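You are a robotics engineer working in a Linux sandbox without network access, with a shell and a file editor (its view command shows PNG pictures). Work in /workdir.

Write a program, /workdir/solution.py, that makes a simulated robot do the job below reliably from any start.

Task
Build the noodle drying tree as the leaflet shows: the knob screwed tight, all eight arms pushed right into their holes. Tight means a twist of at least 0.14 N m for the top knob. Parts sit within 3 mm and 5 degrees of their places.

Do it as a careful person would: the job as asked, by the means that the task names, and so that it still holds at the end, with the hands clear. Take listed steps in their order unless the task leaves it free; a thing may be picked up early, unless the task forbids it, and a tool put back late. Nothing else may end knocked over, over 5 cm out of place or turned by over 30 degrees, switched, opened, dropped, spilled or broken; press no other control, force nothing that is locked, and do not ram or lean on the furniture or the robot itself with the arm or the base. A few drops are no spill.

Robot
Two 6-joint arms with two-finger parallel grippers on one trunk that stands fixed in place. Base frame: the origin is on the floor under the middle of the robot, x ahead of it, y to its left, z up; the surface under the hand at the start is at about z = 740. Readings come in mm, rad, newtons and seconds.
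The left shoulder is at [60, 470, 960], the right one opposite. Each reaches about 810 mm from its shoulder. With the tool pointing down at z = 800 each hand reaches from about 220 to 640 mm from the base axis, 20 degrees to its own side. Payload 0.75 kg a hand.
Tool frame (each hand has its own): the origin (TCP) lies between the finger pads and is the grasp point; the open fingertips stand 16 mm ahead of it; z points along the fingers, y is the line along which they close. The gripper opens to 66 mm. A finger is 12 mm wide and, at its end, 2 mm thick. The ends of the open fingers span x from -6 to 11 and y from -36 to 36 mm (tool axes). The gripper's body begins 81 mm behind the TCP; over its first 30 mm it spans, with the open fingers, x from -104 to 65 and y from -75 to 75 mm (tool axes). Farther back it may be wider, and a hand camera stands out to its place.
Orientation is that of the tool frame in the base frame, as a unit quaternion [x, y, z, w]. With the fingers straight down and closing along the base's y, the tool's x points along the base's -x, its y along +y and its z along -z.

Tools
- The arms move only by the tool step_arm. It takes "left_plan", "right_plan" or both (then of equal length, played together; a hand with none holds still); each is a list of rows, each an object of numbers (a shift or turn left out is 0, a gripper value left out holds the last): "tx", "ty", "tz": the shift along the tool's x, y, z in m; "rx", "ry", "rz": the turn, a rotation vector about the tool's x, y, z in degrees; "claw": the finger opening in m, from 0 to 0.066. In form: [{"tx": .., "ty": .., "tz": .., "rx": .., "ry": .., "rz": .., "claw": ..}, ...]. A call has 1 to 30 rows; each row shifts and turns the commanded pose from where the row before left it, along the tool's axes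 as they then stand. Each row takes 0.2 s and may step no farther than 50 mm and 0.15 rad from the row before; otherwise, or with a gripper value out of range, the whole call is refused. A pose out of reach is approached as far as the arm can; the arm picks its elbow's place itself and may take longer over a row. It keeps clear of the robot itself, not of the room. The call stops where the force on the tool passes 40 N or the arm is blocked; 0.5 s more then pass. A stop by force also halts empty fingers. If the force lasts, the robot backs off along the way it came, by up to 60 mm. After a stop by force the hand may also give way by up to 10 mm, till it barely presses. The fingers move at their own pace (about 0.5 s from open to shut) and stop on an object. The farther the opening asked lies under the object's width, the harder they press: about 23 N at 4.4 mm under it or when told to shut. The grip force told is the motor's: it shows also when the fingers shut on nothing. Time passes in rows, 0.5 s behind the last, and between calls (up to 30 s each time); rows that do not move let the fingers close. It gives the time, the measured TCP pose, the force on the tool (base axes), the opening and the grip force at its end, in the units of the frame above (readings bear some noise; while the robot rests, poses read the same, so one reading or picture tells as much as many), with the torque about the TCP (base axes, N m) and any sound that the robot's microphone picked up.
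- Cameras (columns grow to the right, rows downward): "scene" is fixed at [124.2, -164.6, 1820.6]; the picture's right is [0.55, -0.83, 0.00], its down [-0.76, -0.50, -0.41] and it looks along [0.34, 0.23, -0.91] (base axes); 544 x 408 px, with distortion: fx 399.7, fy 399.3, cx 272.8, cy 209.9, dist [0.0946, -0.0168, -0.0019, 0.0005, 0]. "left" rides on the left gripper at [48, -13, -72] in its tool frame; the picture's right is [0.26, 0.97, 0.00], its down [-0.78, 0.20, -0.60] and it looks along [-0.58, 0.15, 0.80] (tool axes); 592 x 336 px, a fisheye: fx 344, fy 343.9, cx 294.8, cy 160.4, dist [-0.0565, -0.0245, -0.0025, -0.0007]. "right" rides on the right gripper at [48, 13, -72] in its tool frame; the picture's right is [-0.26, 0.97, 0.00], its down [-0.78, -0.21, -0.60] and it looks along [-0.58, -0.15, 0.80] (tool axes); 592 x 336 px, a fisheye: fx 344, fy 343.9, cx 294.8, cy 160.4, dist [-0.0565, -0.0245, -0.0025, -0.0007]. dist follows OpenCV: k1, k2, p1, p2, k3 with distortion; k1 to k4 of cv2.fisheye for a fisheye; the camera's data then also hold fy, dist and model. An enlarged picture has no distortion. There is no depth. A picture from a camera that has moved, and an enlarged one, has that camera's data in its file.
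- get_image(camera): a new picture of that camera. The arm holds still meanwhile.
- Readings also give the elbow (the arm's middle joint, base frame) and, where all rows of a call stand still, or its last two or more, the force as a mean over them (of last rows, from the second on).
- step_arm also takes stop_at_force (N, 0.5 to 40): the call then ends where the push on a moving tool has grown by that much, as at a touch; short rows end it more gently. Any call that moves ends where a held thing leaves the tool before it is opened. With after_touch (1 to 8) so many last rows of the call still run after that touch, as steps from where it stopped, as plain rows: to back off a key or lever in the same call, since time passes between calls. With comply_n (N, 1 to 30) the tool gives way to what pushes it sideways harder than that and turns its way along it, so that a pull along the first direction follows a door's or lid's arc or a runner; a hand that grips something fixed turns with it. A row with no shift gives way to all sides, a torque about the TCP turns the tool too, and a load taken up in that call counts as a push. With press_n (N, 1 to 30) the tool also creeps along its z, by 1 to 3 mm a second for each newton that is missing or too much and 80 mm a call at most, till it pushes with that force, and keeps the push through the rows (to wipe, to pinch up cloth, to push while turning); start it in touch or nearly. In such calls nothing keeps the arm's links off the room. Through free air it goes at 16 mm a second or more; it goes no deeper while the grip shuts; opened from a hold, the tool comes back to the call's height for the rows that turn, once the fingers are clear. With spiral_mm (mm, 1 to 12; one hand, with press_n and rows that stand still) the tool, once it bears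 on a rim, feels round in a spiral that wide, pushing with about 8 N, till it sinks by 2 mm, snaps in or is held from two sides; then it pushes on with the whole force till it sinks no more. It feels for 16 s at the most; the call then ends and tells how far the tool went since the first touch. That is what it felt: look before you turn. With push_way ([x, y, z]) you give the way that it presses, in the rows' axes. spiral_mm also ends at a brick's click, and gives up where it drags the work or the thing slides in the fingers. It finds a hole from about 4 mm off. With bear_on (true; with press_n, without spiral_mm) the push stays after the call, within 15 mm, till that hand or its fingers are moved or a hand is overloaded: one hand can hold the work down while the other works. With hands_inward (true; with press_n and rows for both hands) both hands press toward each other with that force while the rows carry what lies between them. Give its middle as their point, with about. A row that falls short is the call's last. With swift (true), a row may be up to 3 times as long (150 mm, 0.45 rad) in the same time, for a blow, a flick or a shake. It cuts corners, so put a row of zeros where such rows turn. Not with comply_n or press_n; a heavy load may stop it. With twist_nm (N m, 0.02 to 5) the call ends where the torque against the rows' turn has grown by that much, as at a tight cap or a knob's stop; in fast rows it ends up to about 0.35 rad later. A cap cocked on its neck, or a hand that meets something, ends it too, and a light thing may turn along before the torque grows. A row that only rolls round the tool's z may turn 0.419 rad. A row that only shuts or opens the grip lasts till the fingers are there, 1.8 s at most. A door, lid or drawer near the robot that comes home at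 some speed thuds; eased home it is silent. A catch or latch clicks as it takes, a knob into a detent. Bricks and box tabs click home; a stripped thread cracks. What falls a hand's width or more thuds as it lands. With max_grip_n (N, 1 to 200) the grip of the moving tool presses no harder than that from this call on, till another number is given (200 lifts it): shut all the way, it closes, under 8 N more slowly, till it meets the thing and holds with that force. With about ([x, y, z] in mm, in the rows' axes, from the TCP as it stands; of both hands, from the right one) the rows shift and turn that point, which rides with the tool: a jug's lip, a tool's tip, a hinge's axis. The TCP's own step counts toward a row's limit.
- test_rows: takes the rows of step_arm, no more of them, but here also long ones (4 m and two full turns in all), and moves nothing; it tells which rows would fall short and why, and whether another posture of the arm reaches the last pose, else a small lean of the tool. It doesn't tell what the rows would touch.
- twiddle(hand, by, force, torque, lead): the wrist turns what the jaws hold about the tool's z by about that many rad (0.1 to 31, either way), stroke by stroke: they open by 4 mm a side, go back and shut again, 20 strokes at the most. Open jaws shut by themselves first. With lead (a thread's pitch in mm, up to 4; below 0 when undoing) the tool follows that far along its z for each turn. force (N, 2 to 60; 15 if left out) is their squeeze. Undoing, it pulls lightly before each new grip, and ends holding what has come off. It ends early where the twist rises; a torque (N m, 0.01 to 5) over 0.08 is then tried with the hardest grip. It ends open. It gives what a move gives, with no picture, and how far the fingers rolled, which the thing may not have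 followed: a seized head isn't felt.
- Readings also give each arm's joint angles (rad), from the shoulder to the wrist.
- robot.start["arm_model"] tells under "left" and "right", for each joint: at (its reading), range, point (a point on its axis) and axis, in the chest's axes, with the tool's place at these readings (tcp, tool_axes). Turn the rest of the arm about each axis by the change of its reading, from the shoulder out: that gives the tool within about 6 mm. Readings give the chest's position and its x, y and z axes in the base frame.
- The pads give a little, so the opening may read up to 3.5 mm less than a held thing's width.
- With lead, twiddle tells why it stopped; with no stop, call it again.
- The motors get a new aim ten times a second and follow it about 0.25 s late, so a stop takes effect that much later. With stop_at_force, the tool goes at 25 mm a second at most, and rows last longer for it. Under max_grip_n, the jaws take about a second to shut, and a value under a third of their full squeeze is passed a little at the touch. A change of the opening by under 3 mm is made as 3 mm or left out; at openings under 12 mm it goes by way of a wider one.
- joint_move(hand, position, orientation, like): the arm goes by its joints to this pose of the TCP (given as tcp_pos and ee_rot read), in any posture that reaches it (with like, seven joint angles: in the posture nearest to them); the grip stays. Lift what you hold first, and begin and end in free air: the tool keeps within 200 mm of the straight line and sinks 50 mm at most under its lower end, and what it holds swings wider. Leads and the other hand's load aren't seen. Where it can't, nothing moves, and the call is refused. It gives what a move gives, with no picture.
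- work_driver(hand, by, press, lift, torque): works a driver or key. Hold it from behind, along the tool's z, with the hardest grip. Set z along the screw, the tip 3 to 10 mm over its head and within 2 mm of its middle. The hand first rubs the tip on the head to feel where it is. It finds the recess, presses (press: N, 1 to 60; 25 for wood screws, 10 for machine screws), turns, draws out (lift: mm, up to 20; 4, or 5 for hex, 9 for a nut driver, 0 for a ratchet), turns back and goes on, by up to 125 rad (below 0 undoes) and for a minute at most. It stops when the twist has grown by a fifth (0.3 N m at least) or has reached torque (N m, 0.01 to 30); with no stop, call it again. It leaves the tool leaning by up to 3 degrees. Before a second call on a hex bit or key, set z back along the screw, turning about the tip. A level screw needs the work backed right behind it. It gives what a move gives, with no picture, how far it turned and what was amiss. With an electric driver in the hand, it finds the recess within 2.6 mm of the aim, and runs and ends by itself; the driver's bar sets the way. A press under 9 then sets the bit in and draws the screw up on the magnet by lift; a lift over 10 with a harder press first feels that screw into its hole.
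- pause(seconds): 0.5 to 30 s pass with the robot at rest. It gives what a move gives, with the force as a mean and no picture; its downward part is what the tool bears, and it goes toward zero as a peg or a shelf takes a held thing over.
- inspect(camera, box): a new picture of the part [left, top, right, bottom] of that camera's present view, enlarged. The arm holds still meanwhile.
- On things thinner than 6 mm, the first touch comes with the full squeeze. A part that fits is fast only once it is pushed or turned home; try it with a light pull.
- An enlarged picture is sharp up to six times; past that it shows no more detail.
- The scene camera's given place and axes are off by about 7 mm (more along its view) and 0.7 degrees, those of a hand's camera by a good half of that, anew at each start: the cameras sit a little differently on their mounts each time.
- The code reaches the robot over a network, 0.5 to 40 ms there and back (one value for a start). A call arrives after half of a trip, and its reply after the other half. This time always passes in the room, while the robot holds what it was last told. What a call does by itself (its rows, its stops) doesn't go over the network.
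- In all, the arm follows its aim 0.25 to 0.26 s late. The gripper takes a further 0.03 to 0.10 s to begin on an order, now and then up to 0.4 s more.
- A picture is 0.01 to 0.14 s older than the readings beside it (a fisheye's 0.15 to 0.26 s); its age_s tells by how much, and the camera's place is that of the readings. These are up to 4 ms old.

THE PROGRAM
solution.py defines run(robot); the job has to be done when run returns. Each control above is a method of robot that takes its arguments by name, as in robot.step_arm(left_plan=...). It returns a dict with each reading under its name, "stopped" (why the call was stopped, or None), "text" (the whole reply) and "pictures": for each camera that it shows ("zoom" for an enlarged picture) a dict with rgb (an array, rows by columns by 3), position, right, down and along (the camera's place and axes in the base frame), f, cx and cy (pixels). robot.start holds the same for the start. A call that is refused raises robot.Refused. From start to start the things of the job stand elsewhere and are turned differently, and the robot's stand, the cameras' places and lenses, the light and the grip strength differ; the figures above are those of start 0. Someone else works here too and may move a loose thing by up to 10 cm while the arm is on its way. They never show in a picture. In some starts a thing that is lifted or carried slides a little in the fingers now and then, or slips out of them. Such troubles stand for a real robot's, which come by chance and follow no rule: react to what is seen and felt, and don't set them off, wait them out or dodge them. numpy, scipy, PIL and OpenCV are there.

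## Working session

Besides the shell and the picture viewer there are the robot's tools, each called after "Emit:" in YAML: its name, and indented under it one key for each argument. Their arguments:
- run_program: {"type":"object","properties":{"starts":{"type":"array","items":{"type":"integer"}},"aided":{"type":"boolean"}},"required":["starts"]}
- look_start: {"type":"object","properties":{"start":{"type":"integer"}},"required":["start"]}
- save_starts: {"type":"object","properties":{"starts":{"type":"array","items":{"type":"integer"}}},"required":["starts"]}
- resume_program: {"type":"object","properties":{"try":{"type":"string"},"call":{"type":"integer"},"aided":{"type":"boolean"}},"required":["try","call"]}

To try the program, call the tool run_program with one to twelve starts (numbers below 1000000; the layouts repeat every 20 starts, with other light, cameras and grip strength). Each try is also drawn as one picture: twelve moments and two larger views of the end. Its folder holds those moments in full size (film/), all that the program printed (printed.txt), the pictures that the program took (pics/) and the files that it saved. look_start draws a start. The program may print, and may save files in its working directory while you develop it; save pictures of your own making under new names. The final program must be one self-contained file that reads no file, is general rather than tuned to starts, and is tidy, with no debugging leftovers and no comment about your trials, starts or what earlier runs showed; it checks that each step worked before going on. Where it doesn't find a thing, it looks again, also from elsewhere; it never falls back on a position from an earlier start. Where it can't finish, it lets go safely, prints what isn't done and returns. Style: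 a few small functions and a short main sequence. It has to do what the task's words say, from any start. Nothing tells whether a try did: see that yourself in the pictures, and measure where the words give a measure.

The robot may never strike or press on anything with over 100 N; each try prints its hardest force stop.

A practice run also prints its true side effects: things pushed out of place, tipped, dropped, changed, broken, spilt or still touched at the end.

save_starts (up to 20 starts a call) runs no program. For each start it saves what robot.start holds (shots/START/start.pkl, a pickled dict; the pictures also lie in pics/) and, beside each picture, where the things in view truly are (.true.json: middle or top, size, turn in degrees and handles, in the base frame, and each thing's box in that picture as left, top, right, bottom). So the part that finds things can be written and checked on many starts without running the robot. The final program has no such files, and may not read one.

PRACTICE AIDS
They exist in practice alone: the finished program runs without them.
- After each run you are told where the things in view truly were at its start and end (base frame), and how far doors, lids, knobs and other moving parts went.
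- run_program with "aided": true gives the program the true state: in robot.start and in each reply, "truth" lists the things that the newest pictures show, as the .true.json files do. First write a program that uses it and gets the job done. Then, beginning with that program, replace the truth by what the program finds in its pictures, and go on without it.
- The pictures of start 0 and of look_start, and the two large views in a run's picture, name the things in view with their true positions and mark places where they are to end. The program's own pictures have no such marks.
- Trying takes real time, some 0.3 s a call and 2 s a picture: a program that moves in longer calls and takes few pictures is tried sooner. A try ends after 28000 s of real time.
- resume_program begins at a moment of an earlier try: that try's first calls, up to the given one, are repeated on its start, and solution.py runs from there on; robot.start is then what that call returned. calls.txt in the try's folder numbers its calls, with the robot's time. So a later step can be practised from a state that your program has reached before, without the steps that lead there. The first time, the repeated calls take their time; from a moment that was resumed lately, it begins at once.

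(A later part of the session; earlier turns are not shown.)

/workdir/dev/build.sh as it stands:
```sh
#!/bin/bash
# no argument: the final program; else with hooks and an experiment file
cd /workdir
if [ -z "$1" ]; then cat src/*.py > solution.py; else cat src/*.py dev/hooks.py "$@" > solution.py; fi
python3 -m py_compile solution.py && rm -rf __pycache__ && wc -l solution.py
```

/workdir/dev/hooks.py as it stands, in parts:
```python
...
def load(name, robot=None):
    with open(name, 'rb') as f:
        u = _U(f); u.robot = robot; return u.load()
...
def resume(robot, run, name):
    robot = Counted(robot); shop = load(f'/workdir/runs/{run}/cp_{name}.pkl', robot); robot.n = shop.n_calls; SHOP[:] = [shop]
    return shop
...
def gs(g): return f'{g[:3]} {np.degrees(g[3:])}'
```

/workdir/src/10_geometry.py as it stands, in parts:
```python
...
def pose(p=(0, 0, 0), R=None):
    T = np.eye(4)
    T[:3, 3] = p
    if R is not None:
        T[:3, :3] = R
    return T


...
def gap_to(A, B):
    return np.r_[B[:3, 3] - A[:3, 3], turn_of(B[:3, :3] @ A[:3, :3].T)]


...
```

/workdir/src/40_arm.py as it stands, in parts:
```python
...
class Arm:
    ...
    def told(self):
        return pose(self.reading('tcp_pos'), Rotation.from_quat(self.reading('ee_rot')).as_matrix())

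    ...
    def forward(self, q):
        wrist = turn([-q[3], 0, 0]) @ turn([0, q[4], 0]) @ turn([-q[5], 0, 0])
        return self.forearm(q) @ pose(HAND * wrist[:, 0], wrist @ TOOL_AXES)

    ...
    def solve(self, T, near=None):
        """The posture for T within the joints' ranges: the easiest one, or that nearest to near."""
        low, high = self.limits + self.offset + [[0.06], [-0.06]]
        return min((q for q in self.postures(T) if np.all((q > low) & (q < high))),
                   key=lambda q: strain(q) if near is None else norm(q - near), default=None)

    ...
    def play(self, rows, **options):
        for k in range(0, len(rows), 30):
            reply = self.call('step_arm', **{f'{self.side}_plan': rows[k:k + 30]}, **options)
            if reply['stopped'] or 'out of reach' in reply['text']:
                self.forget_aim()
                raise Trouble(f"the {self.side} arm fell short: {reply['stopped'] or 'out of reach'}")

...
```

Emit:
resume_program:
  try: "011_start4"
  call: 122
  aided: true

```text
start 4: the program ran to its end; ended at 320 s after 119 calls; force stops 0; side effects: hw tree hub0 is still touched; picture: runs/016_start4/film.png
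truly, at the start (base frame, mm): weighted tree base middle [475.0, 81.0, 756.0], turned -72.0 degrees; square post middle [438.0, 475.0, 765.0], turned -90.0 degrees; long sleeve middle [534.0, 373.0, 798.0], turned 19.0 degrees; dark hub middle [347.0, 398.0, 760.0], turned -56.0 degrees; short sleeve middle [603.0, 213.0, 760.0], turned -155.0 degrees; red hub middle [347.0, 259.0, 760.0], turned -84.0 degrees; thick washer middle [457.0, 528.0, 744.0], turned 23.0 degrees; dowel arm middle [478.0, -88.0, 762.0], turned 1.0 degrees; dowel arm middle [479.0, -123.0, 762.0], turned 1.0 degrees; dowel arm middle [479.0, -158.0, 762.0], turned 1.0 degrees; dowel arm middle [480.0, -193.0, 762.0], turned 1.0 degrees; dowel arm middle [481.0, -228.0, 762.0], turned 1.0 degrees; dowel arm middle [481.0, -263.0, 762.0], turned 1.0 degrees; dowel arm middle [482.0, -298.0, 762.0], turned 1.0 degrees; dowel arm middle [482.0, -333.0, 762.0], turned 1.0 degrees; top knob middle [487.0, 323.0, 762.0], turned -6.0 degrees
truly, at the end (base frame, mm): weighted tree base middle [396.0, 96.0, 756.0], turned -72.0 degrees; square post middle [396.0, 95.0, 863.0], turned -163.0 degrees; long sleeve middle [396.0, 96.0, 822.0], turned -23.0 degrees; dark hub middle [396.0, 94.0, 975.0], turned -73.0 degrees; short sleeve middle [603.0, 213.0, 760.0], turned -155.0 degrees; red hub middle [347.0, 259.0, 760.0], turned -84.0 degrees; thick washer middle [457.0, 528.0, 744.0], turned 23.0 degrees; dowel arm middle [478.0, -88.0, 762.0], turned 1.0 degrees; dowel arm middle [479.0, -123.0, 762.0], turned 1.0 degrees; dowel arm middle [479.0, -158.0, 762.0], turned 1.0 degrees; dowel arm middle [480.0, -193.0, 762.0], turned 1.0 degrees; dowel arm middle [481.0, -228.0, 762.0], turned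 1.0 degrees; dowel arm middle [481.0, -263.0, 762.0], turned 1.0 degrees; dowel arm middle [482.0, -298.0, 762.0], turned 1.0 degrees; dowel arm middle [482.0, -333.0, 762.0], turned 1.0 degrees; top knob middle [487.0, 323.0, 762.0], turned -6.0 degrees
 58.2 
    -1 miss [-0.9   0.17 -0.84] [-0.19  0.28  0.16] F [ 0.  -0.5  4.7] gap 58.2 
    -3 miss [-1.19  0.74 -1.63] [-0.03  0.46 -0.17] F [ 10.6 -10.9  -0.6] gap 58.2 
    -5 miss [-0.4   0.17 -1.61] [ 0.01  0.14 -0.16] F [  9.5 -10.7   0.2] gap 58.2 
    -9 miss [-1.15  0.62 -1.5 ] [-0.02 -0.02 -0.33] F [  9.1 -10.7  -1.2] gap 58.2 
   TRUTH square post [397.0, 95.0, 863.0] yaw -162.0 tilt 1 [748.0, 977.0]
   TRUTH dark hub [398.0, 94.0, 964.0] yaw -72.0 tilt 0 [952.0, 976.0]
   TRUTH square post [396.0, 95.0, 863.0] yaw -162.0 tilt 0 [748.0, 977.0]
tilted [-1  0  0] 0 miss [-0.15  0.68 -0.42] [-0.08 -0.24  0.11] F [ 10.  -11.5  -0.1] gap 58.2 
    -1 miss [0.29 0.56 0.07] [-0.15 -0.08  0.11] F [ 1.  -1.4  5.3] gap 58.2 
    -3 miss [-0.39 -0.27  0.19] [-0.24  0.14 -0.2 ] F [  9.7 -11.9   0.2] gap 58.2 
    -5 miss [ 0.91 -0.34 -0.1 ] [ 0.08  0.   -0.11] F [  7.1 -11.2  -1.7] gap 58.2 
    -9 miss [ 0.1  -0.08  0.51] [ 0.2   0.1  -0.09] F [  8.8 -11.6  -0.7] gap 58.2 
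   TRUTH square post [395.0, 95.0, 863.0] yaw -162.0 tilt 0 [748.0, 977.0]
   TRUTH dark hub [395.0, 95.0, 962.0] yaw -72.0 tilt 0 [950.0, 974.0]
   TRUTH square post [396.0, 96.0, 862.0] yaw -162.0 tilt 0 [748.0, 977.0]
tilted [0 1 0] 2 miss [0.23 0.2  1.28] [ 0.09 -0.15  0.19] F [  7.8 -11.4   0.3] gap 58.2 
    -1 miss [0.26 0.07 0.38] [ 0.13 -0.02  0.22] F [ 1.7 -1.6  5.2] gap 58.2 
    -3 miss [-0.34  0.54 -0.01] [-0.06 -0.    0.03] F [ 10.  -11.5   0. ] gap 58.2 
    -5 miss [-1.13  0.28 -0.59] [ 0.16 -0.01 -0.14] F [  9.6 -10.8  -0.4] gap 58.2 
    -9 miss [-1.38 -0.76 -1.25] [ 0.04 -0.14 -0.55] F [  8.6 -11.5  -0.7] gap 58.2 
   TRUTH square post [396.0, 96.0, 863.0] yaw -161.0 tilt 1 [748.0, 977.0]
   TRUTH dark hub [397.0, 97.0, 964.0] yaw -69.0 tilt 0 [952.0, 976.0]
   TRUTH square post [397.0, 96.0, 863.0] yaw -161.0 tilt 1 [748.0, 977.0]
tilted [ 0 -1  0] -2 miss [-0.7  -0.11 -0.14] [-0.31  0.22  0.  ] F [-6.9  7.6 -1.9] gap 58.2 
    -1 miss [-1.08 -0.45 -0.84] [-0.04 -0.05 -0.41] F [ 1.8 -1.4  5.5] gap 58.2 
    -3 miss [-1.07 -0.1  -0.54] [ 0.39  0.07 -0.4 ] F [  9.7 -12.1   0.1] gap 58.2 
    -5 miss [-0.28  0.64 -1.24] [ 0.2  -0.07 -0.39] F [  9.9 -10.7  -0.4] gap 58.2 
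    -9 miss [-0.93  0.69 -0.84] [ 0.35 -0.14 -0.39] F [  9.7 -10.1  -0.9] gap 58.2 
   TRUTH square post [396.0, 95.0, 863.0] yaw -163.0 tilt 1 [748.0, 977.0]
   TRUTH dark hub [397.0, 94.0, 964.0] yaw -74.0 tilt 0 [951.0, 976.0]
   TRUTH square post [396.0, 95.0, 863.0] yaw -163.0 tilt 0 [748.0, 977.0]
```

```bash
cd /workdir; cat $(ls -d runs/0* | tail -1)/printed.txt | cut -c1-150 | head -40
```

```text
  look dark hub 0.6922401350485933 [-0.13  1.52 -0.49] [0.3  0.85 0.37]
   swing left dq [ 0.02  0.06  0.1  -0.02 -0.31  0.03] dt 1.1 miss [-0.01  0.23  0.39 -3.09 -0.99  3.58]
58.2 [ 7.53 -0.79  5.02] z[-0.67 -0.   -0.74] yaw -131.1
   swing left dq [ 0.17 -0.05 -0.26 -0.1   0.32  0.14] dt 1.1 miss [ 0.12 -0.86 -0.48  0.35 -0.07 -0.75]
   holder [ 399.07   96.39 1004.7 ] observer az 45.0
   holder [ 398.97   96.19 1005.01] observer az 115.0
    dark hub 0.48 [0.61 0.45 0.59] [-0.61 -0.81  0.89] [397.22  97.14 996.84] z[-0.01  0.01  1.  ] yaw -70.7
    post 0.53 [ 0.32 -0.76 -1.64] [-0.56 -0.18 -0.14] [396.32  95.24 860.86] z[-0.    0.01  1.  ] yaw -72.1
CHECKPOINT hub at call 156 t=217 cpu=2
(1.2, 0, 0) miss [ 0.92 -0.91  1.79] [-0.3  -0.25 -0.15] F [-0.4  0.4 -7.8] gap 58.2 
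    -2 miss [ 0.27 -0.14  0.5 ] [-0.33 -0.14 -0.29] F [ 1.7 -1.9  5. ] gap 58.2 
    -6 miss [-0.68 -0.56  0.5 ] [-0.3  -0.04 -0.3 ] F [ 0.3 -1.9  5.5] gap 58.2 
   TRUTH square post [397.0, 96.0, 863.0] yaw -162.0 tilt 0 [748.0, 977.0]
   TRUTH dark hub [398.0, 96.0, 965.0] yaw -72.0 tilt 0 [953.0, 977.0]
(0, -0.7, 0) miss [-0.15 -0.02 -0.72] [ 0.43  0.02 -0.17] F [  8.3 -11.8  -0.4] gap 58.2 
    -2 miss [-0.98  0.38 -0.9 ] [-0.01  0.45  0.04] F [ 0.5 -1.3  6. ] gap 58.2 
    -6 miss [-0.37 -0.17 -0.61] [ 0.22 -0.04  0.02] F [-0.4 -2.   5. ] gap 58.2 
   TRUTH square post [396.0, 95.0, 863.0] yaw -162.0 tilt 0 [748.0, 977.0]
   TRUTH dark hub [396.0, 94.0, 966.0] yaw -72.0 tilt 0 [954.0, 978.0]
(0, 0, 0) miss [ 0.25  0.89 -0.71] [ 0.26  0.07 -0.35] F [-4.3  6.5  0.2] gap 58.2 
    -2 miss [-0.82 -0.04 -0.81] [-0.2   0.13  0.23] F [ 0.3 -1.4  4.5] gap 58.2 
    -6 miss [-0.86  0.33 -1.01] [-0.09  0.39  0.53] F [ 1.2 -1.5  5.8] gap 58.2 
   TRUTH square post [396.0, 95.0, 863.0] yaw -162.0 tilt 0 [748.0, 977.0]
   TRUTH dark hub [397.0, 95.0, 966.0] yaw -73.0 tilt 0 [954.0, 979.0]
tilted [0 0 0] 0 miss [-0.73 -0.2   1.27] [-0.09  0.02 -0.01] F [ 4.9 -7.1 -3.4] gap 58.2 
    -1 miss [-1.61 -0.23 -1.93] [-0.16  0.16 -0.05] F [ 1.5 -1.5  5.2] gap 58.2 
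    -3 miss [-0.3   0.82 -1.52] [-0.18  0.16  0.07] F [  9.4 -11.9  -0.2] gap 58.2 
    -5 miss [-0.93  0.06 -0.51] [-0.27 -0.26 -0.08] F [  7.8 -11.9   0.8] gap 58.2 
    -9 miss [-1.44 -0.27 -1.59] [-0.22  0.19 -0.28] F [  9.4 -10.   -1.1] gap 58.2 
   TRUTH square post [396.0, 96.0, 863.0] yaw -162.0 tilt 0 [748.0, 977.0]
   TRUTH dark hub [397.0, 96.0, 964.0] yaw -72.0 tilt 0 [952.0, 976.0]
   TRUTH square post [396.0, 95.0, 862.0] yaw -162.0 tilt 0 [748.0, 977.0]
tilted [1 0 0] 0 miss [-1.34 -1.4   1.07] [-0.22  0.18  0.16] F [-8.5 11.5 -3.4] gap 58.2 
    -1 miss [-0.9   0.17 -0.84] [-0.19  0.28  0.16] F [ 0.  -0.5  4.7] gap 58.2 
    -3 miss [-1.19  0.74 -1.63] [-0.03  0.46 -0.17] F [ 10.6 -10.9  -0.6] gap 58.2 
    -5 miss [-0.4   0.17 -1.61] [ 0.01  0.14 -0.16] F [  9.5 -10.7   0.2] gap 58.2 
    -9 miss [-1.15  0.62 -1.5 ] [-0.02 -0.02 -0.33] F [  9.1 -10.7  -1.2] gap 58.2 
   TRUTH square post [397.0, 95.0, 863.0] yaw -162.0 tilt 1 [748.0, 977.0]
   TRUTH dark hub [398.0, 94.0, 964.0] yaw -72.0 tilt 0 [952.0, 976.0]
   TRUTH square post [396.0, 95.0, 863.0] yaw -162.0 tilt 0 [748.0, 977.0]
```

```bash
cd /workdir
python3 - <<'E'
import pickle,numpy as np
np.set_printoptions(precision=2,suppress=True,linewidth=170)
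d=[x for x in pickle.load(open('/workdir/runs/016_start4/flog.pkl','rb')) if x[0]=='left']
for a,b in list(zip(d,d[1:]))[14:56]: print('dc',np.degrees(b[1]-a[1])[[0,1,2,4]],'dq',np.degrees(b[2]-a[2])[[0,1,2,4]],'lag',np.degrees(b[1]-b[2]),b[3])
E
```

```text
dc [  7.97  -2.19 -12.07  14.79] dq [  8.    -2.06 -11.92  14.79] lag [ 0.03 -1.57 -0.83 -1.65  0.31  1.53] [ -0.9   2.8 -10.3]
dc [ 33.02   5.79 -47.    47.12] dq [ 33.34   4.47 -47.93  47.9 ] lag [-0.28 -0.24  0.11  0.06 -0.47 -0.42] [-0.4 -1.4  5.1]
dc [-0.29  0.91  2.53 -3.42] dq [-0.46  0.94  2.43 -3.21] lag [-0.11 -0.27  0.21 -0.37 -0.67  0.54] [ 0.6 -2.1  4.7]
dc [ 0.03 -1.43  0.07 -0.32] dq [-0.23 -0.02  0.23 -0.38] lag [ 0.15 -1.67  0.05 -0.52 -0.61  0.53] [ 3.4 -2.5 -0.5]
dc [ 0.28 -0.   -0.74 -0.32] dq [ 0.01  0.01 -0.1  -0.74] lag [ 0.42 -1.68 -0.59 -0.51 -0.19  0.6 ] [ 0.9 -0.3 -3.5]
dc [ 0.28 -0.01 -0.02  0.28] dq [ 0.52 -0.05  0.15 -0.21] lag [ 0.18 -1.64 -0.75  0.09  0.29 -0.2 ] [ 2.2 -1.7 -4.7]
dc [-0.46  1.42 -0.12  0.31] dq [-0.18  0.02 -0.18  0.41] lag [-0.11 -0.24 -0.69  0.3   0.19 -0.51] [-3.8  4.6 -0.7]
dc [ 0.15 -0.71  0.39 -0.23] dq [-0.1   0.01  0.05  0.17] lag [ 0.15 -0.96 -0.35 -0.18 -0.21  0.01] [-2.9  5.  -3.1]
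dc [-0.6   2.43  2.06 -3.01] dq [-0.53  1.57  1.68 -3.03] lag [ 0.08 -0.09  0.03 -0.6  -0.2   0.49] [ 0.7 -2.3  4.4]
dc [ 0.34  0.11 -0.78  0.45] dq [0.1  0.26 0.06 0.09] lag [ 0.32 -0.24 -0.82 -0.81  0.16  0.87] [-7.2 10.4 -1.9]
dc [ 0.07 -1.51 -0.09 -0.4 ] dq [ 0.07  0.07 -0.38  0.04] lag [ 0.32 -1.83 -0.52 -0.67 -0.28  0.53] [ 0.5 -0.8 -4.2]
dc [ 0.02 -0.12  0.83 -0.04] dq [ 0.17 -0.05  0.02  0.08] lag [ 0.18 -1.9   0.29 -0.72 -0.4   0.45] [ 6.7 -6.9 -1.5]
dc [-0.29 -0.09  0.17 -0.1 ] dq [-0.04 -0.05  0.47 -0.39] lag [-0.07 -1.94 -0.02 -0.38 -0.11 -0.1 ] [  6.6 -10.7  -0.8]
dc [-0.06 -0.06 -0.81  0.53] dq [-0.02 -0.03 -0.1   0.52] lag [-0.12 -1.97 -0.73 -0.05 -0.11  0.32] [-0.4  0.4 -7.8]
dc [-0.05  2.04  1.12 -1.07] dq [ 0.08  0.43  0.11 -0.41] lag [-0.24 -0.35  0.28 -0.24 -0.77 -0.01] [ 1.7 -1.9  5. ]
dc [ 0.    0.31  0.41 -0.63] dq [-0.13  0.33  0.43 -0.78] lag [-0.12 -0.37  0.26 -0.19 -0.62  0.04] [ 0.3 -1.9  5.5]
dc [ 0.02 -2.24 -1.9   2.03] dq [-0.03 -0.23 -1.01  1.6 ] lag [-0.06 -2.39 -0.63  0.32 -0.19 -0.4 ] [ 0.3  0.  -8.2]
dc [ 0.49 -0.17  1.06 -0.6 ] dq [ 0.46 -0.14  0.26 -0.22] lag [-0.02 -2.41  0.17  0.15 -0.58 -0.59] [  9.3 -10.3   0. ]
dc [-0.31 -0.32  0.09 -0.27] dq [-0.11 -0.47  0.3  -0.49] lag [-0.22 -2.26 -0.04  0.09 -0.36 -0.29] [  6.3 -11.5  -2.1]
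dc [-0.09  2.06 -0.83  0.43] dq [-0.01  0.27 -0.32  0.27] lag [-0.29 -0.47 -0.54  0.23 -0.19 -0.27] [-6.9 10.  -2. ]
dc [-0.08 -2.05  0.7  -0.36] dq [-0.04 -0.1   0.04 -0.01] lag [-0.33 -2.41  0.13  0.35 -0.54 -0.55] [ 6.1 -9.4 -2.5]
dc [-0.05 -0.11  0.08 -0.11] dq [-0.03 -0.05 -0.02  0.04] lag [-0.34 -2.47  0.23  0.31 -0.68 -0.44] [ 5.7 -8.4 -2.7]
dc [-0.03 -0.07  0.09 -0.13] dq [-0.1  -0.24  0.29 -0.51] lag [-0.27 -2.31  0.03  0.33 -0.3  -0.29] [  8.3 -11.8  -0.4]
dc [ 0.38  2.39  0.36 -0.49] dq [ 0.11  0.5   0.27 -0.53] lag [ 0.   -0.42  0.13  0.27 -0.26 -0.68] [ 0.5 -1.3  6. ]
dc [-0.34  0.31  0.41 -0.63] dq [-0.18  0.19  0.49 -0.68] lag [-0.16 -0.3   0.05 -0.   -0.22  0.08] [-0.4 -2.   5. ]
dc [-0.13 -2.71 -1.59  1.52] dq [-0.09 -0.57 -1.01  1.44] lag [-0.21 -2.44 -0.53  0.16 -0.13 -0.26] [ 0.8 -1.  -8.2]
dc [0.4  0.01 0.84 0.03] dq [ 0.02 -0.16  0.02  0.18] lag [ 0.18 -2.27  0.29 -0.79 -0.28  0.43] [ 7.8 -7.2 -2.9]
dc [ 0.09  1.96  0.15 -0.25] dq [ 0.31  0.11  0.18 -0.16] lag [-0.04 -0.42  0.25  0.32 -0.38 -0.64] [ 2.4 -1.5  4.3]
dc [-0.43 -1.9   0.02  0.15] dq [-0.13 -0.01  0.23 -0.2 ] lag [-0.34 -2.31  0.04  0.89 -0.02 -1.17] [  6.7 -10.5  -0.4]
dc [-0.04 -0.01 -0.83  0.15] dq [-0.1  -0.02 -0.07  0.1 ] lag [-0.28 -2.31 -0.72  0.36  0.03 -0.91] [-0.6  0.7 -7.3]
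dc [ 0.34 -0.   -0.1   0.08] dq [ 0.   -0.01 -0.11  0.08] lag [ 0.06 -2.3  -0.71  0.12  0.04 -0.59] [ 3.4 -3.4 -6.1]
dc [ 0.03  1.9  -0.02  0.03] dq [ 0.23  0.02 -0.1   0.07] lag [-0.14 -0.43 -0.63  0.95 -0.01 -1.13] [-4.3  6.5  0.2]
dc [-0.34  0.33  1.27 -1.12] dq [-0.27  0.34  0.35 -0.62] lag [-0.21 -0.45  0.3  -0.23 -0.51 -0.08] [ 0.3 -1.4  4.5]
dc [ 0.22  0.31  0.41 -0.63] dq [-0.01  0.24  0.59 -1.06] lag [ 0.02 -0.38  0.12 -0.03 -0.09  0.14] [ 1.2 -1.5  5.8]
dc [-0.1  -2.59 -1.72  1.53] dq [-0.   -0.4  -1.3   1.77] lag [-0.08 -2.57 -0.3  -0.01 -0.33 -0.25] [ 1.1 -0.2 -7.8]
dc [-2.01  5.64 -8.82 11.76] dq [-1.97  3.35 -8.16 10.96] lag [-0.11 -0.28 -0.97 -0.02  0.47 -0.26] [-7.6 10.  -3.1]
dc [ 0.4   0.14 -0.32  0.46] dq [ 0.18  0.31 -0.67  0.89] lag [ 0.11 -0.45 -0.61 -0.02  0.04 -0.31] [-6.6 10.2 -2.5]
dc [ 0.   -1.88  0.75 -0.38] dq [ 0.12 -0.01  0.32 -0.41] lag [-0.01 -2.32 -0.17  0.27  0.07 -0.37] [  9.9 -11.5   0.4]
dc [-0.22 -0.11  0.03 -0.01] dq [-0.18 -0.01  0.07 -0.14] lag [-0.05 -2.43 -0.21 -0.11  0.2  -0.34] [ 4.9 -7.1 -3.4]
dc [ 0.14  2.11  0.45 -0.59] dq [-0.02  0.14 -0.02 -0.14] lag [ 0.12 -0.46  0.25  0.01 -0.25 -0.13] [ 1.5 -1.5  5.2]
dc [ 0.3  -2.71  1.43 -0.62] dq [ 0.52 -0.71  1.49 -0.64] lag [-0.1  -2.46  0.2   0.11 -0.23 -0.29] [  9.4 -11.9  -0.2]
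dc [ 0.8  -1.35  4.23 -6.64] dq [ 0.58 -1.22  4.07 -6.37] lag [ 0.12 -2.59  0.35 -0.56 -0.5   0.23] [  7.8 -11.9   0.8]
```

```bash
cd /workdir; cat > dev/x5.py <<'E'
def run(robot):
    shop = resume(robot, '016_start4', 'hub'); L, R = shop.left, shop.right
    def step(d, n=1, still=0):
        v = L.forward(L.command)[:3,:3].T @ np.array(d) / 1000 / n
        L.play([dict(tx=v[0],ty=v[1],tz=v[2])]*n + [{}]*still); L.command = L.solve(pose(d) @ L.forward(L.command), L.command)
        g = gap_to(L.told, L.forward(L.command)); return g
    step([0,0,25],3)
    for k in range(14): g = step([0,0,.3]); print('up.3', L.told[:3,3], gs(g))
    for k in range(7): g = step([0,0,4]); print('up4', L.told[:3,3], gs(g))
    for k in range(7): g = step([0,0,4],8); print('up4/8', L.told[:3,3], gs(g))
    for k in range(5): g = step([0,0,0],1,5); print('still', L.told[:3,3], gs(g))
E
dev/build.sh dev/xlib.py dev/x5.py
```

```text
981 solution.py
```

Emit:
resume_program:
  try: "016_start4"
  call: 156
  aided: true

```text
start 4: the program ran to its end; ended at 257 s after 34 calls; force stops 0; side effects: hw tree hub0 is still touched; picture: runs/017_start4/film.png
truly, at the start (base frame, mm): weighted tree base middle [475.0, 81.0, 756.0], turned -72.0 degrees; square post middle [438.0, 475.0, 765.0], turned -90.0 degrees; long sleeve middle [534.0, 373.0, 798.0], turned 19.0 degrees; dark hub middle [347.0, 398.0, 760.0], turned -56.0 degrees; short sleeve middle [603.0, 213.0, 760.0], turned -155.0 degrees; red hub middle [347.0, 259.0, 760.0], turned -84.0 degrees; thick washer middle [457.0, 528.0, 744.0], turned 23.0 degrees; dowel arm middle [478.0, -88.0, 762.0], turned 1.0 degrees; dowel arm middle [479.0, -123.0, 762.0], turned 1.0 degrees; dowel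 arm middle [479.0, -158.0, 762.0], turned 1.0 degrees; dowel arm middle [480.0, -193.0, 762.0], turned 1.0 degrees; dowel arm middle [481.0, -228.0, 762.0], turned 1.0 degrees; dowel arm middle [481.0, -263.0, 762.0], turned 1.0 degrees; dowel arm middle [482.0, -298.0, 762.0], turned 1.0 degrees; dowel arm middle [482.0, -333.0, 762.0], turned 1.0 degrees; top knob middle [487.0, 323.0, 762.0], turned -6.0 degrees
truly, at the end (base frame, mm): weighted tree base middle [396.0, 96.0, 756.0], turned -72.0 degrees; square post middle [396.0, 95.0, 862.0], turned -162.0 degrees; long sleeve middle [396.0, 96.0, 822.0], turned -22.0 degrees; dark hub middle [396.0, 93.0, 1070.0], turned -71.0 degrees; short sleeve middle [603.0, 213.0, 760.0], turned -155.0 degrees; red hub middle [347.0, 259.0, 760.0], turned -84.0 degrees; thick washer middle [457.0, 528.0, 744.0], turned 23.0 degrees; dowel arm middle [478.0, -88.0, 762.0], turned 1.0 degrees; dowel arm middle [479.0, -123.0, 762.0], turned 1.0 degrees; dowel arm middle [479.0, -158.0, 762.0], turned 1.0 degrees; dowel arm middle [480.0, -193.0, 762.0], turned 1.0 degrees; dowel arm middle [481.0, -228.0, 762.0], turned 1.0 degrees; dowel arm middle [481.0, -263.0, 762.0], turned 1.0 degrees; dowel arm middle [482.0, -298.0, 762.0], turned 1.0 degrees; dowel arm middle [482.0, -333.0, 762.0], turned 1.0 degrees; top knob middle [487.0, 323.0, 762.0], turned -6.0 degrees
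up.3 [ 400.    97.3 1015.6] [-0.15 -0.61 23.41] [-2.3  -1.95 -0.27]
up.3 [ 400.3   97.  1015.9] [-0.45 -0.31 23.41] [-2.16 -1.88 -0.24]
up.3 [ 400.3   97.  1016.3] [-0.45 -0.31 23.31] [-2.16 -1.88 -0.24]
up.3 [ 400.1   97.3 1016.6] [-0.25 -0.61 23.31] [-2.16 -1.88 -0.24]
up.3 [ 400.1   97.3 1016.9] [-0.25 -0.61 23.31] [-2.23 -1.86 -0.38]
up.3 [ 400.2   97.1 1018.3] [-0.35 -0.41 22.21] [-2.23 -1.86 -0.38]
up.3 [ 400.1   96.9 1018.6] [-0.25 -0.21 22.21] [-2.16 -1.88 -0.24]
up.3 [ 399.9   96.6 1018.9] [-0.05  0.09 22.21] [-2.23 -1.86 -0.38]
up.3 [ 399.9   96.6 1019.2] [-0.05  0.09 22.21] [-2.09 -1.79 -0.35]
up.3 [ 399.9   96.5 1019.4] [-0.05  0.19 22.31] [-2.09 -1.79 -0.35]
up.3 [ 400.2   96.5 1019.8] [-0.35  0.19 22.21] [-2.09 -1.79 -0.35]
up.3 [ 400.2   96.4 1020.1] [-0.35  0.29 22.21] [-2.09 -1.75 -0.32]
up.3 [ 400.4   96.5 1020.3] [-0.55  0.19 22.31] [-2.09 -1.75 -0.32]
up.3 [ 400.4   96.5 1020.6] [-0.55  0.19 22.31] [-2.09 -1.75 -0.32]
up4 [ 400.2   96.8 1022.3] [-0.35 -0.11 24.61] [-2.27 -1.85 -0.28]
up4 [ 400.2   96.7 1025.1] [-0.35 -0.01 25.81] [-2.4  -1.92 -0.31]
up4 [ 400.6   96.3 1029. ] [-0.75  0.39 25.91] [-2.4  -1.92 -0.31]
up4 [ 400.8   95.9 1032.6] [-0.95  0.79 26.31] [-2.36 -1.93 -0.41]
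up4 [ 400.6   96.1 1037.5] [-0.75  0.59 25.41] [-2.36 -1.93 -0.41]
up4 [ 400.5   95.7 1040.8] [-0.65  0.99 26.11] [-2.36 -1.93 -0.41]
up4 [ 400.9   94.8 1044.7] [-1.05  1.89 26.21] [-2.3  -1.95 -0.27]
up4/8 [ 400.5   95.2 1049.1] [-0.65  1.49 25.81] [-2.37 -2.04 -0.15]
up4/8 [ 400.1   95.7 1052.7] [-0.25  0.99 26.21] [-2.47 -2.01 -0.19]
up4/8 [ 400.5   96.  1057.1] [-0.65  0.69 25.81] [-2.33 -1.83 -0.42]
up4/8 [ 400.4   95.6 1062.3] [-0.55  1.09 24.61] [-2.3  -1.95 -0.27]
up4/8 [ 400.3   95.8 1065.1] [-0.45  0.89 25.81] [-2.3  -1.95 -0.27]
up4/8 [ 399.3   96.  1068.8] [ 0.55  0.69 26.11] [-2.4  -1.92 -0.31]
up4/8 [ 399.    95.4 1072.9] [ 0.85  1.29 26.01] [-2.4  -1.92 -0.31]
still [ 398.8   95.2 1074.1] [ 1.05  1.49 24.81] [-2.3  -1.95 -0.27]
still [ 398.8   95.1 1074.8] [ 1.05  1.59 24.11] [-2.16 -1.88 -0.24]
still [ 398.8   95.  1075.4] [ 1.05  1.69 23.51] [-2.05 -1.87 -0.17]
still [ 398.4   94.9 1076.1] [ 1.45  1.79 22.81] [-1.98 -1.78 -0.28]
still [ 398.7   94.9 1076.7] [ 1.15  1.79 22.21] [-1.98 -1.78 -0.28]
```

```bash
cd /workdir; ls; ls src dev runs; wc -l src/*
```

```text
dev
pics
runs
shots
solution.py
src
start0
dev:
a0.py
build.sh
cal1.py
cal2.py
e1.py
e2.py
e3.py
e4.py
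hooks.py
lib.py
lib0.py
mont.py
v0.py
x1.py
x2.py
x3.py
x4.py
x5.py
xlib.py

runs:
002_start1
003_start4
004_start4
005_start4
006_start13
006_start4
006_start5
007_start4
008_start4
009_start4
010_start4
011_start4
012_start4
013_start4
014_start4
015_start4
016_start4
017_start4

src:
10_geometry.py
20_parts.py
30_vision.py
40_arm.py
50_workshop.py
60_handle.py
  213 src/10_geometry.py
   85 src/20_parts.py
  168 src/30_vision.py
  178 src/40_arm.py
  153 src/50_workshop.py
   60 src/60_handle.py
  857 total
```

```bash
cd /workdir; cat src/10_geometry.py src/20_parts.py
```

```text
"""Builds the noodle drying tree with two arms.

The parts are found by fitting their outlines to the edges in the pictures. The arms
are calibrated on the same outlines. One hand then places each part while the other
hand's camera watches. Units: mm, rad and N, unless a name says degrees.
"""
import itertools
from functools import cached_property

import cv2
import numpy as np
from scipy.spatial import ConvexHull
from scipy.spatial.transform import Rotation

TABLE = 740.0
UP = np.array([0.0, 0.0, 1.0])
DEG = np.pi / 180


class Trouble(Exception):
    """A step did not work out."""


# ---------------------------------------------------------------- poses

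def turn(v):
    return cv2.Rodrigues(np.asarray(v, float))[0]


def turn_of(R):
    return Rotation.from_matrix(R).as_rotvec()


def yawed(angle):
    return turn([0, 0, angle])


def pose(p=(0, 0, 0), R=None):
    T = np.eye(4)
    T[:3, 3] = p
    if R is not None:
        T[:3, :3] = R
    return T


def twist(x):
    return pose(x[:3], turn(x[3:6]))


def nudged(T, x):
    """T shifted by x[:3] and turned about its origin by x[3:], in base axes."""
    return pose(T[:3, 3] + x[:3], turn(x[3:6]) @ T[:3, :3])


def slid(T, x):
    """T shifted by x[:2] in the level and turned about the vertical by x[2]."""
    return nudged(T, [x[0], x[1], 0, 0, 0, x[2]])


def lifted(T, height):
    return pose(height * UP) @ T


def gap_to(A, B):
    return np.r_[B[:3, 3] - A[:3, 3], turn_of(B[:3, :3] @ A[:3, :3].T)]


def inv(T):
    return pose(-T[:3, :3].T @ T[:3, 3], T[:3, :3].T)


def apply(T, points):
    return np.asarray(points, float) @ T[:3, :3].T + T[:3, 3]


def norm(v):
    return np.linalg.norm(v, axis=-1)


def unit(v):
    return v / np.linalg.norm(v, axis=-1, keepdims=True)


def bearing(v):
    return np.arctan2(v[1], v[0])


def wrap(angle, period=2 * np.pi):
    return (angle + period / 2) % period - period / 2


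def pointing(azimuth, lean):
    """Tool axes with level jaws: fingers down, then raised by lean toward azimuth."""
    return yawed(azimuth) @ turn([0, np.pi - lean, 0])


def aligning(a, b):
    """The least turn that takes direction a to direction b."""
    axis = np.cross(a, b)
    return turn(axis / (norm(axis) + 1e-12) * np.arctan2(norm(axis), a @ b))


# ---------------------------------------------------------------- shapes

class Solid:
    """A convex body, as bounding planes and as points on its surface."""

    def __init__(self, corners):
        self.corners = np.array(corners, float)
        self.hull = ConvexHull(self.corners)
        self.planes = np.unique(self.hull.equations.round(4), axis=0)
        self.middle = self.corners.mean(0)
        self.radius = norm(self.corners - self.middle).max()

    def skin(self, step):
        points = []
        for a, b, c in self.corners[self.hull.simplices]:
            n = int(max(norm(a - b), norm(b - c), norm(c - a)) / step) + 1
            points += [a + (b - a) * i / n + (c - a) * j / n for i in range(n + 1) for j in range(n + 1 - i)]
        points = np.vstack([self.corners, points])
        return points[np.unique(np.round(points / step), axis=0, return_index=True)[1]]

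    def heights(self, points):
        return points @ self.planes[:, :3].T + self.planes[:, 3]

    def hides(self, eye, points):
        a, b = self.heights(points) + 0.1, self.heights(eye) + 0.1
        cut = a / (a - b + 1e-12)
        enters = np.where(a > 0, np.where(b > 0, 2, cut), 0).max(1)
        return enters < np.where((a <= 0) & (b > 0), cut, 1).min(1)


class Shape:
    """Straight edges, rings and round walls that show in pictures, and solids that hide them."""

    def __init__(self, lines=(), rings=(), walls=(), solids=()):
        self.lines, self.rings, self.walls, self.solids = list(lines), list(rings), list(walls), list(solids)

    def __add__(self, other):
        return Shape(self.lines + other.lines, self.rings + other.rings,
                     self.walls + other.walls, self.solids + other.solids)

    def bulk(self):
        return Shape(solids=self.solids)

    @cached_property
    def corners(self):
        return np.vstack([solid.corners for solid in self.solids])

    @cached_property
    def skin(self):
        return np.vstack([solid.skin(max(5.0, solid.radius / 12)) for solid in self.solids])

    def outline(self, eye, step):
        """Points on the edges as seen from eye, and the edges' directions there."""
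        lines = list(self.lines)
        for z0, r0, z1, r1 in self.walls:
            cosine = (r0 - (r0 - r1) / (z1 - z0) * (eye[2] - z0)) / (norm(eye[:2]) + 1e-9)
            if abs(cosine) < 1:
                for a in bearing(eye) + np.array([1, -1]) * np.arccos(cosine):
                    lines.append([[r * np.cos(a), r * np.sin(a), z] for z, r in ((z0, r0), (z1, r1))])
        points, ways = [np.zeros((0, 3))], [np.zeros((0, 3))]
        for a, b in np.reshape(np.array(lines, float), (-1, 2, 3)):
            n = int(np.clip(norm(b - a) / step, 1, 250))
            points.append(a + (b - a) * (np.arange(n)[:, None] + 0.5) / n)
            ways.append(np.tile(unit(b - a), (n, 1)))
        for T, r in self.rings:
            a = np.linspace(0, 2 * np.pi, int(np.clip(2 * np.pi * r / step, 10, 250)), endpoint=False)
            points.append(apply(T, np.c_[r * np.cos(a), r * np.sin(a), 0 * a]))
            ways.append(np.c_[-np.sin(a), np.cos(a), 0 * a] @ T[:3, :3].T)
        return np.vstack(points), np.vstack(ways)

    def distance(self, points):
        """How near the points come to the solids; below zero inside, never overrated."""
        least = 40.0
        for solid in self.solids:
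            away = points - solid.middle
            near = points[np.einsum('ij,ij->i', away, away) < (solid.radius + max(least, 0)) ** 2]
            if len(near):
                least = min(least, solid.heights(near).max(1).min())
        return least


def box(xs, ys, zs):
    return Shape(solids=[Solid(list(itertools.product(xs, ys, zs)))])


def frame(width, depth, z):
    corners = np.array([[1, 1, 1], [-1, 1, 1], [-1, -1, 1], [1, -1, 1]]) * [width / 2, depth / 2, z]
    return Shape([(corners[i - 1], corners[i]) for i in range(4)])


def block(width, depth, z0, z1):
    low, high = frame(width, depth, z0), frame(width, depth, z1)
    uprights = Shape([(a[0], b[0]) for a, b in zip(low.lines, high.lines)])
    return low + high + uprights + box((-width / 2, width / 2), (-depth / 2, depth / 2), (z0, z1))


def rings(*levels):
    return Shape(rings=[(pose([0, 0, z]), r) for z, r in levels])


def turned(*profile):
    """A round body from its (z, radius) profile, without rims."""
    a = np.linspace(0, 2 * np.pi, 32, endpoint=False)
    corners = np.vstack([np.c_[r * np.cos(a), r * np.sin(a), z + 0 * a] for z, r in profile])
    return Shape(walls=[p + q for p, q in zip(profile, profile[1:])], solids=[Solid(corners)])


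def drum(height, radius):
    profile = (-height / 2, radius), (height / 2, radius)
    return turned(*profile) + rings(*profile)


# ---------------------------------------------------------------- the parts and the hand

def hole_pose(angle):
    """A side hole's mouth in its hub's frame, z pointing out."""
    return pose(R=yawed(angle)) @ pose([30, 0, 0], turn([0, np.pi / 2, 0]))


def hub(first_hole):
    holes = [(hole_pose(first_hole + k * np.pi / 2) @ pose([0, 0, z]), r) for k in range(4) for z, r in [(-0.05, 5.7)]]
    return drum(24, 30) + frame(14.4, 14.4, 12) + frame(14.4, 14.4, -12) + Shape(rings=holes)


def sleeve(height):
    return drum(height, 16) + rings((height / 2, 11), (-height / 2, 11))


FIRST_HOLE = {'dark hub': 0.0, 'red hub': np.pi / 4}
KNOB_PROFILE = (-14.5, 9.0), (-4.0, 14.7), (7.0, 14.7), (14.5, 8.0)
SHAPES = {
    'parts board': block(260, 290, -4, 4),
    'dowel board': block(200, 290, -4, 4),
    'base': block(150, 150, -8, 16) + block(146, 146, -16, -8).bulk() + frame(15.8, 15.8, 16),
    'post': block(14, 14, -114.5, 98.5) + turned((98.5, 2.8), (114, 2.8)),
    'long sleeve': sleeve(100),
    'dark hub': hub(FIRST_HOLE['dark hub']),
    'short sleeve': sleeve(40),
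    'red hub': hub(FIRST_HOLE['red hub']),
    'washer': drum(9, 19) + rings((4.5, 3.9), (-4.5, 3.9)),
    'knob': turned(*KNOB_PROFILE) + rings(KNOB_PROFILE[0], KNOB_PROFILE[-1], (-14.5, 3.3)),
    'dowel': turned((-70, 3.2), (-67.7, 4.5), (67.7, 4.5), (70, 3.2)) + rings((-70, 3.2), (70, 3.2)),
}
# The post's two cradles and the dowels' two rails stand on their boards.
SHAPES['parts board'] += box((-70, -60), (103, 127), (4, 18)) + box((60, 70), (103, 127), (4, 18))
SHAPES['dowel board'] += box((-47, -39), (-135, 135), (4, 17)) + box((39, 47), (-135, 135), (4, 17))


def finger(side):
    """One finger, y counted from its pad."""
    levels = (16, -1, 10, 2), (-36, -24, 29, 22), (-50, -32, 33, 25), (-58, -28, 28, 25), (-75, -23, 23, 25)
    return Shape(solids=[Solid([(x, side * y, z) for z, x0, x1, thick in levels for x in (x0, x1) for y in (0, thick)])])


def finger_edges(side):
    edges = [(-1, 0, 16), (-20, 5.3, -38)], [(-1, 0, 16), (10, 0, 16)], [(10, 2, 16), (16.1, 15.9, -15.7)]
    return Shape([np.array(edge) * [1, side, 1] for edge in edges])


FINGERS = {side: finger(side) for side in (1, -1)}
FINGER_EDGES = {side: finger_edges(side) for side in (1, -1)}
PALM = {side: box((-27, 27), (-76, 76), (-106, -73)) + box((-38, 30), (-32, 32), (-230, -100))
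        + box((-104, -42), (-24, 24), (-135, -86)) + box((42, 66), lens_housing, (-88, -66))
        for side, lens_housing in (('left', (-27, -3)), ('right', (3, 27)))}
FOREARM_SHAPE = box((-320, 25), (-35, 35), (-30, 30))


class Thing:
    """A part or board. T is its pose in the base frame, z along its axis; it rides on its carrier."""

    def __init__(self, kind, T):
        self.kind, self.shape, self.carrier, self.place = kind, SHAPES[kind], None, T

    @property
    def T(self):
        return self.carrier.T @ self.place if self.carrier else self.place

    @T.setter
    def T(self, T):
        self.place = inv(self.carrier.T) @ T if self.carrier else T

    @property
    def at(self):
        return self.T[:3, 3]

    @property
    def axis(self):
        return self.T[:3, 2]

    def ride_on(self, carrier):
        T = self.T
        self.carrier = carrier
        self.T = T

    def rides_on(self, carrier):
        return self.carrier is carrier or (isinstance(self.carrier, Thing) and self.carrier.rides_on(carrier))
```

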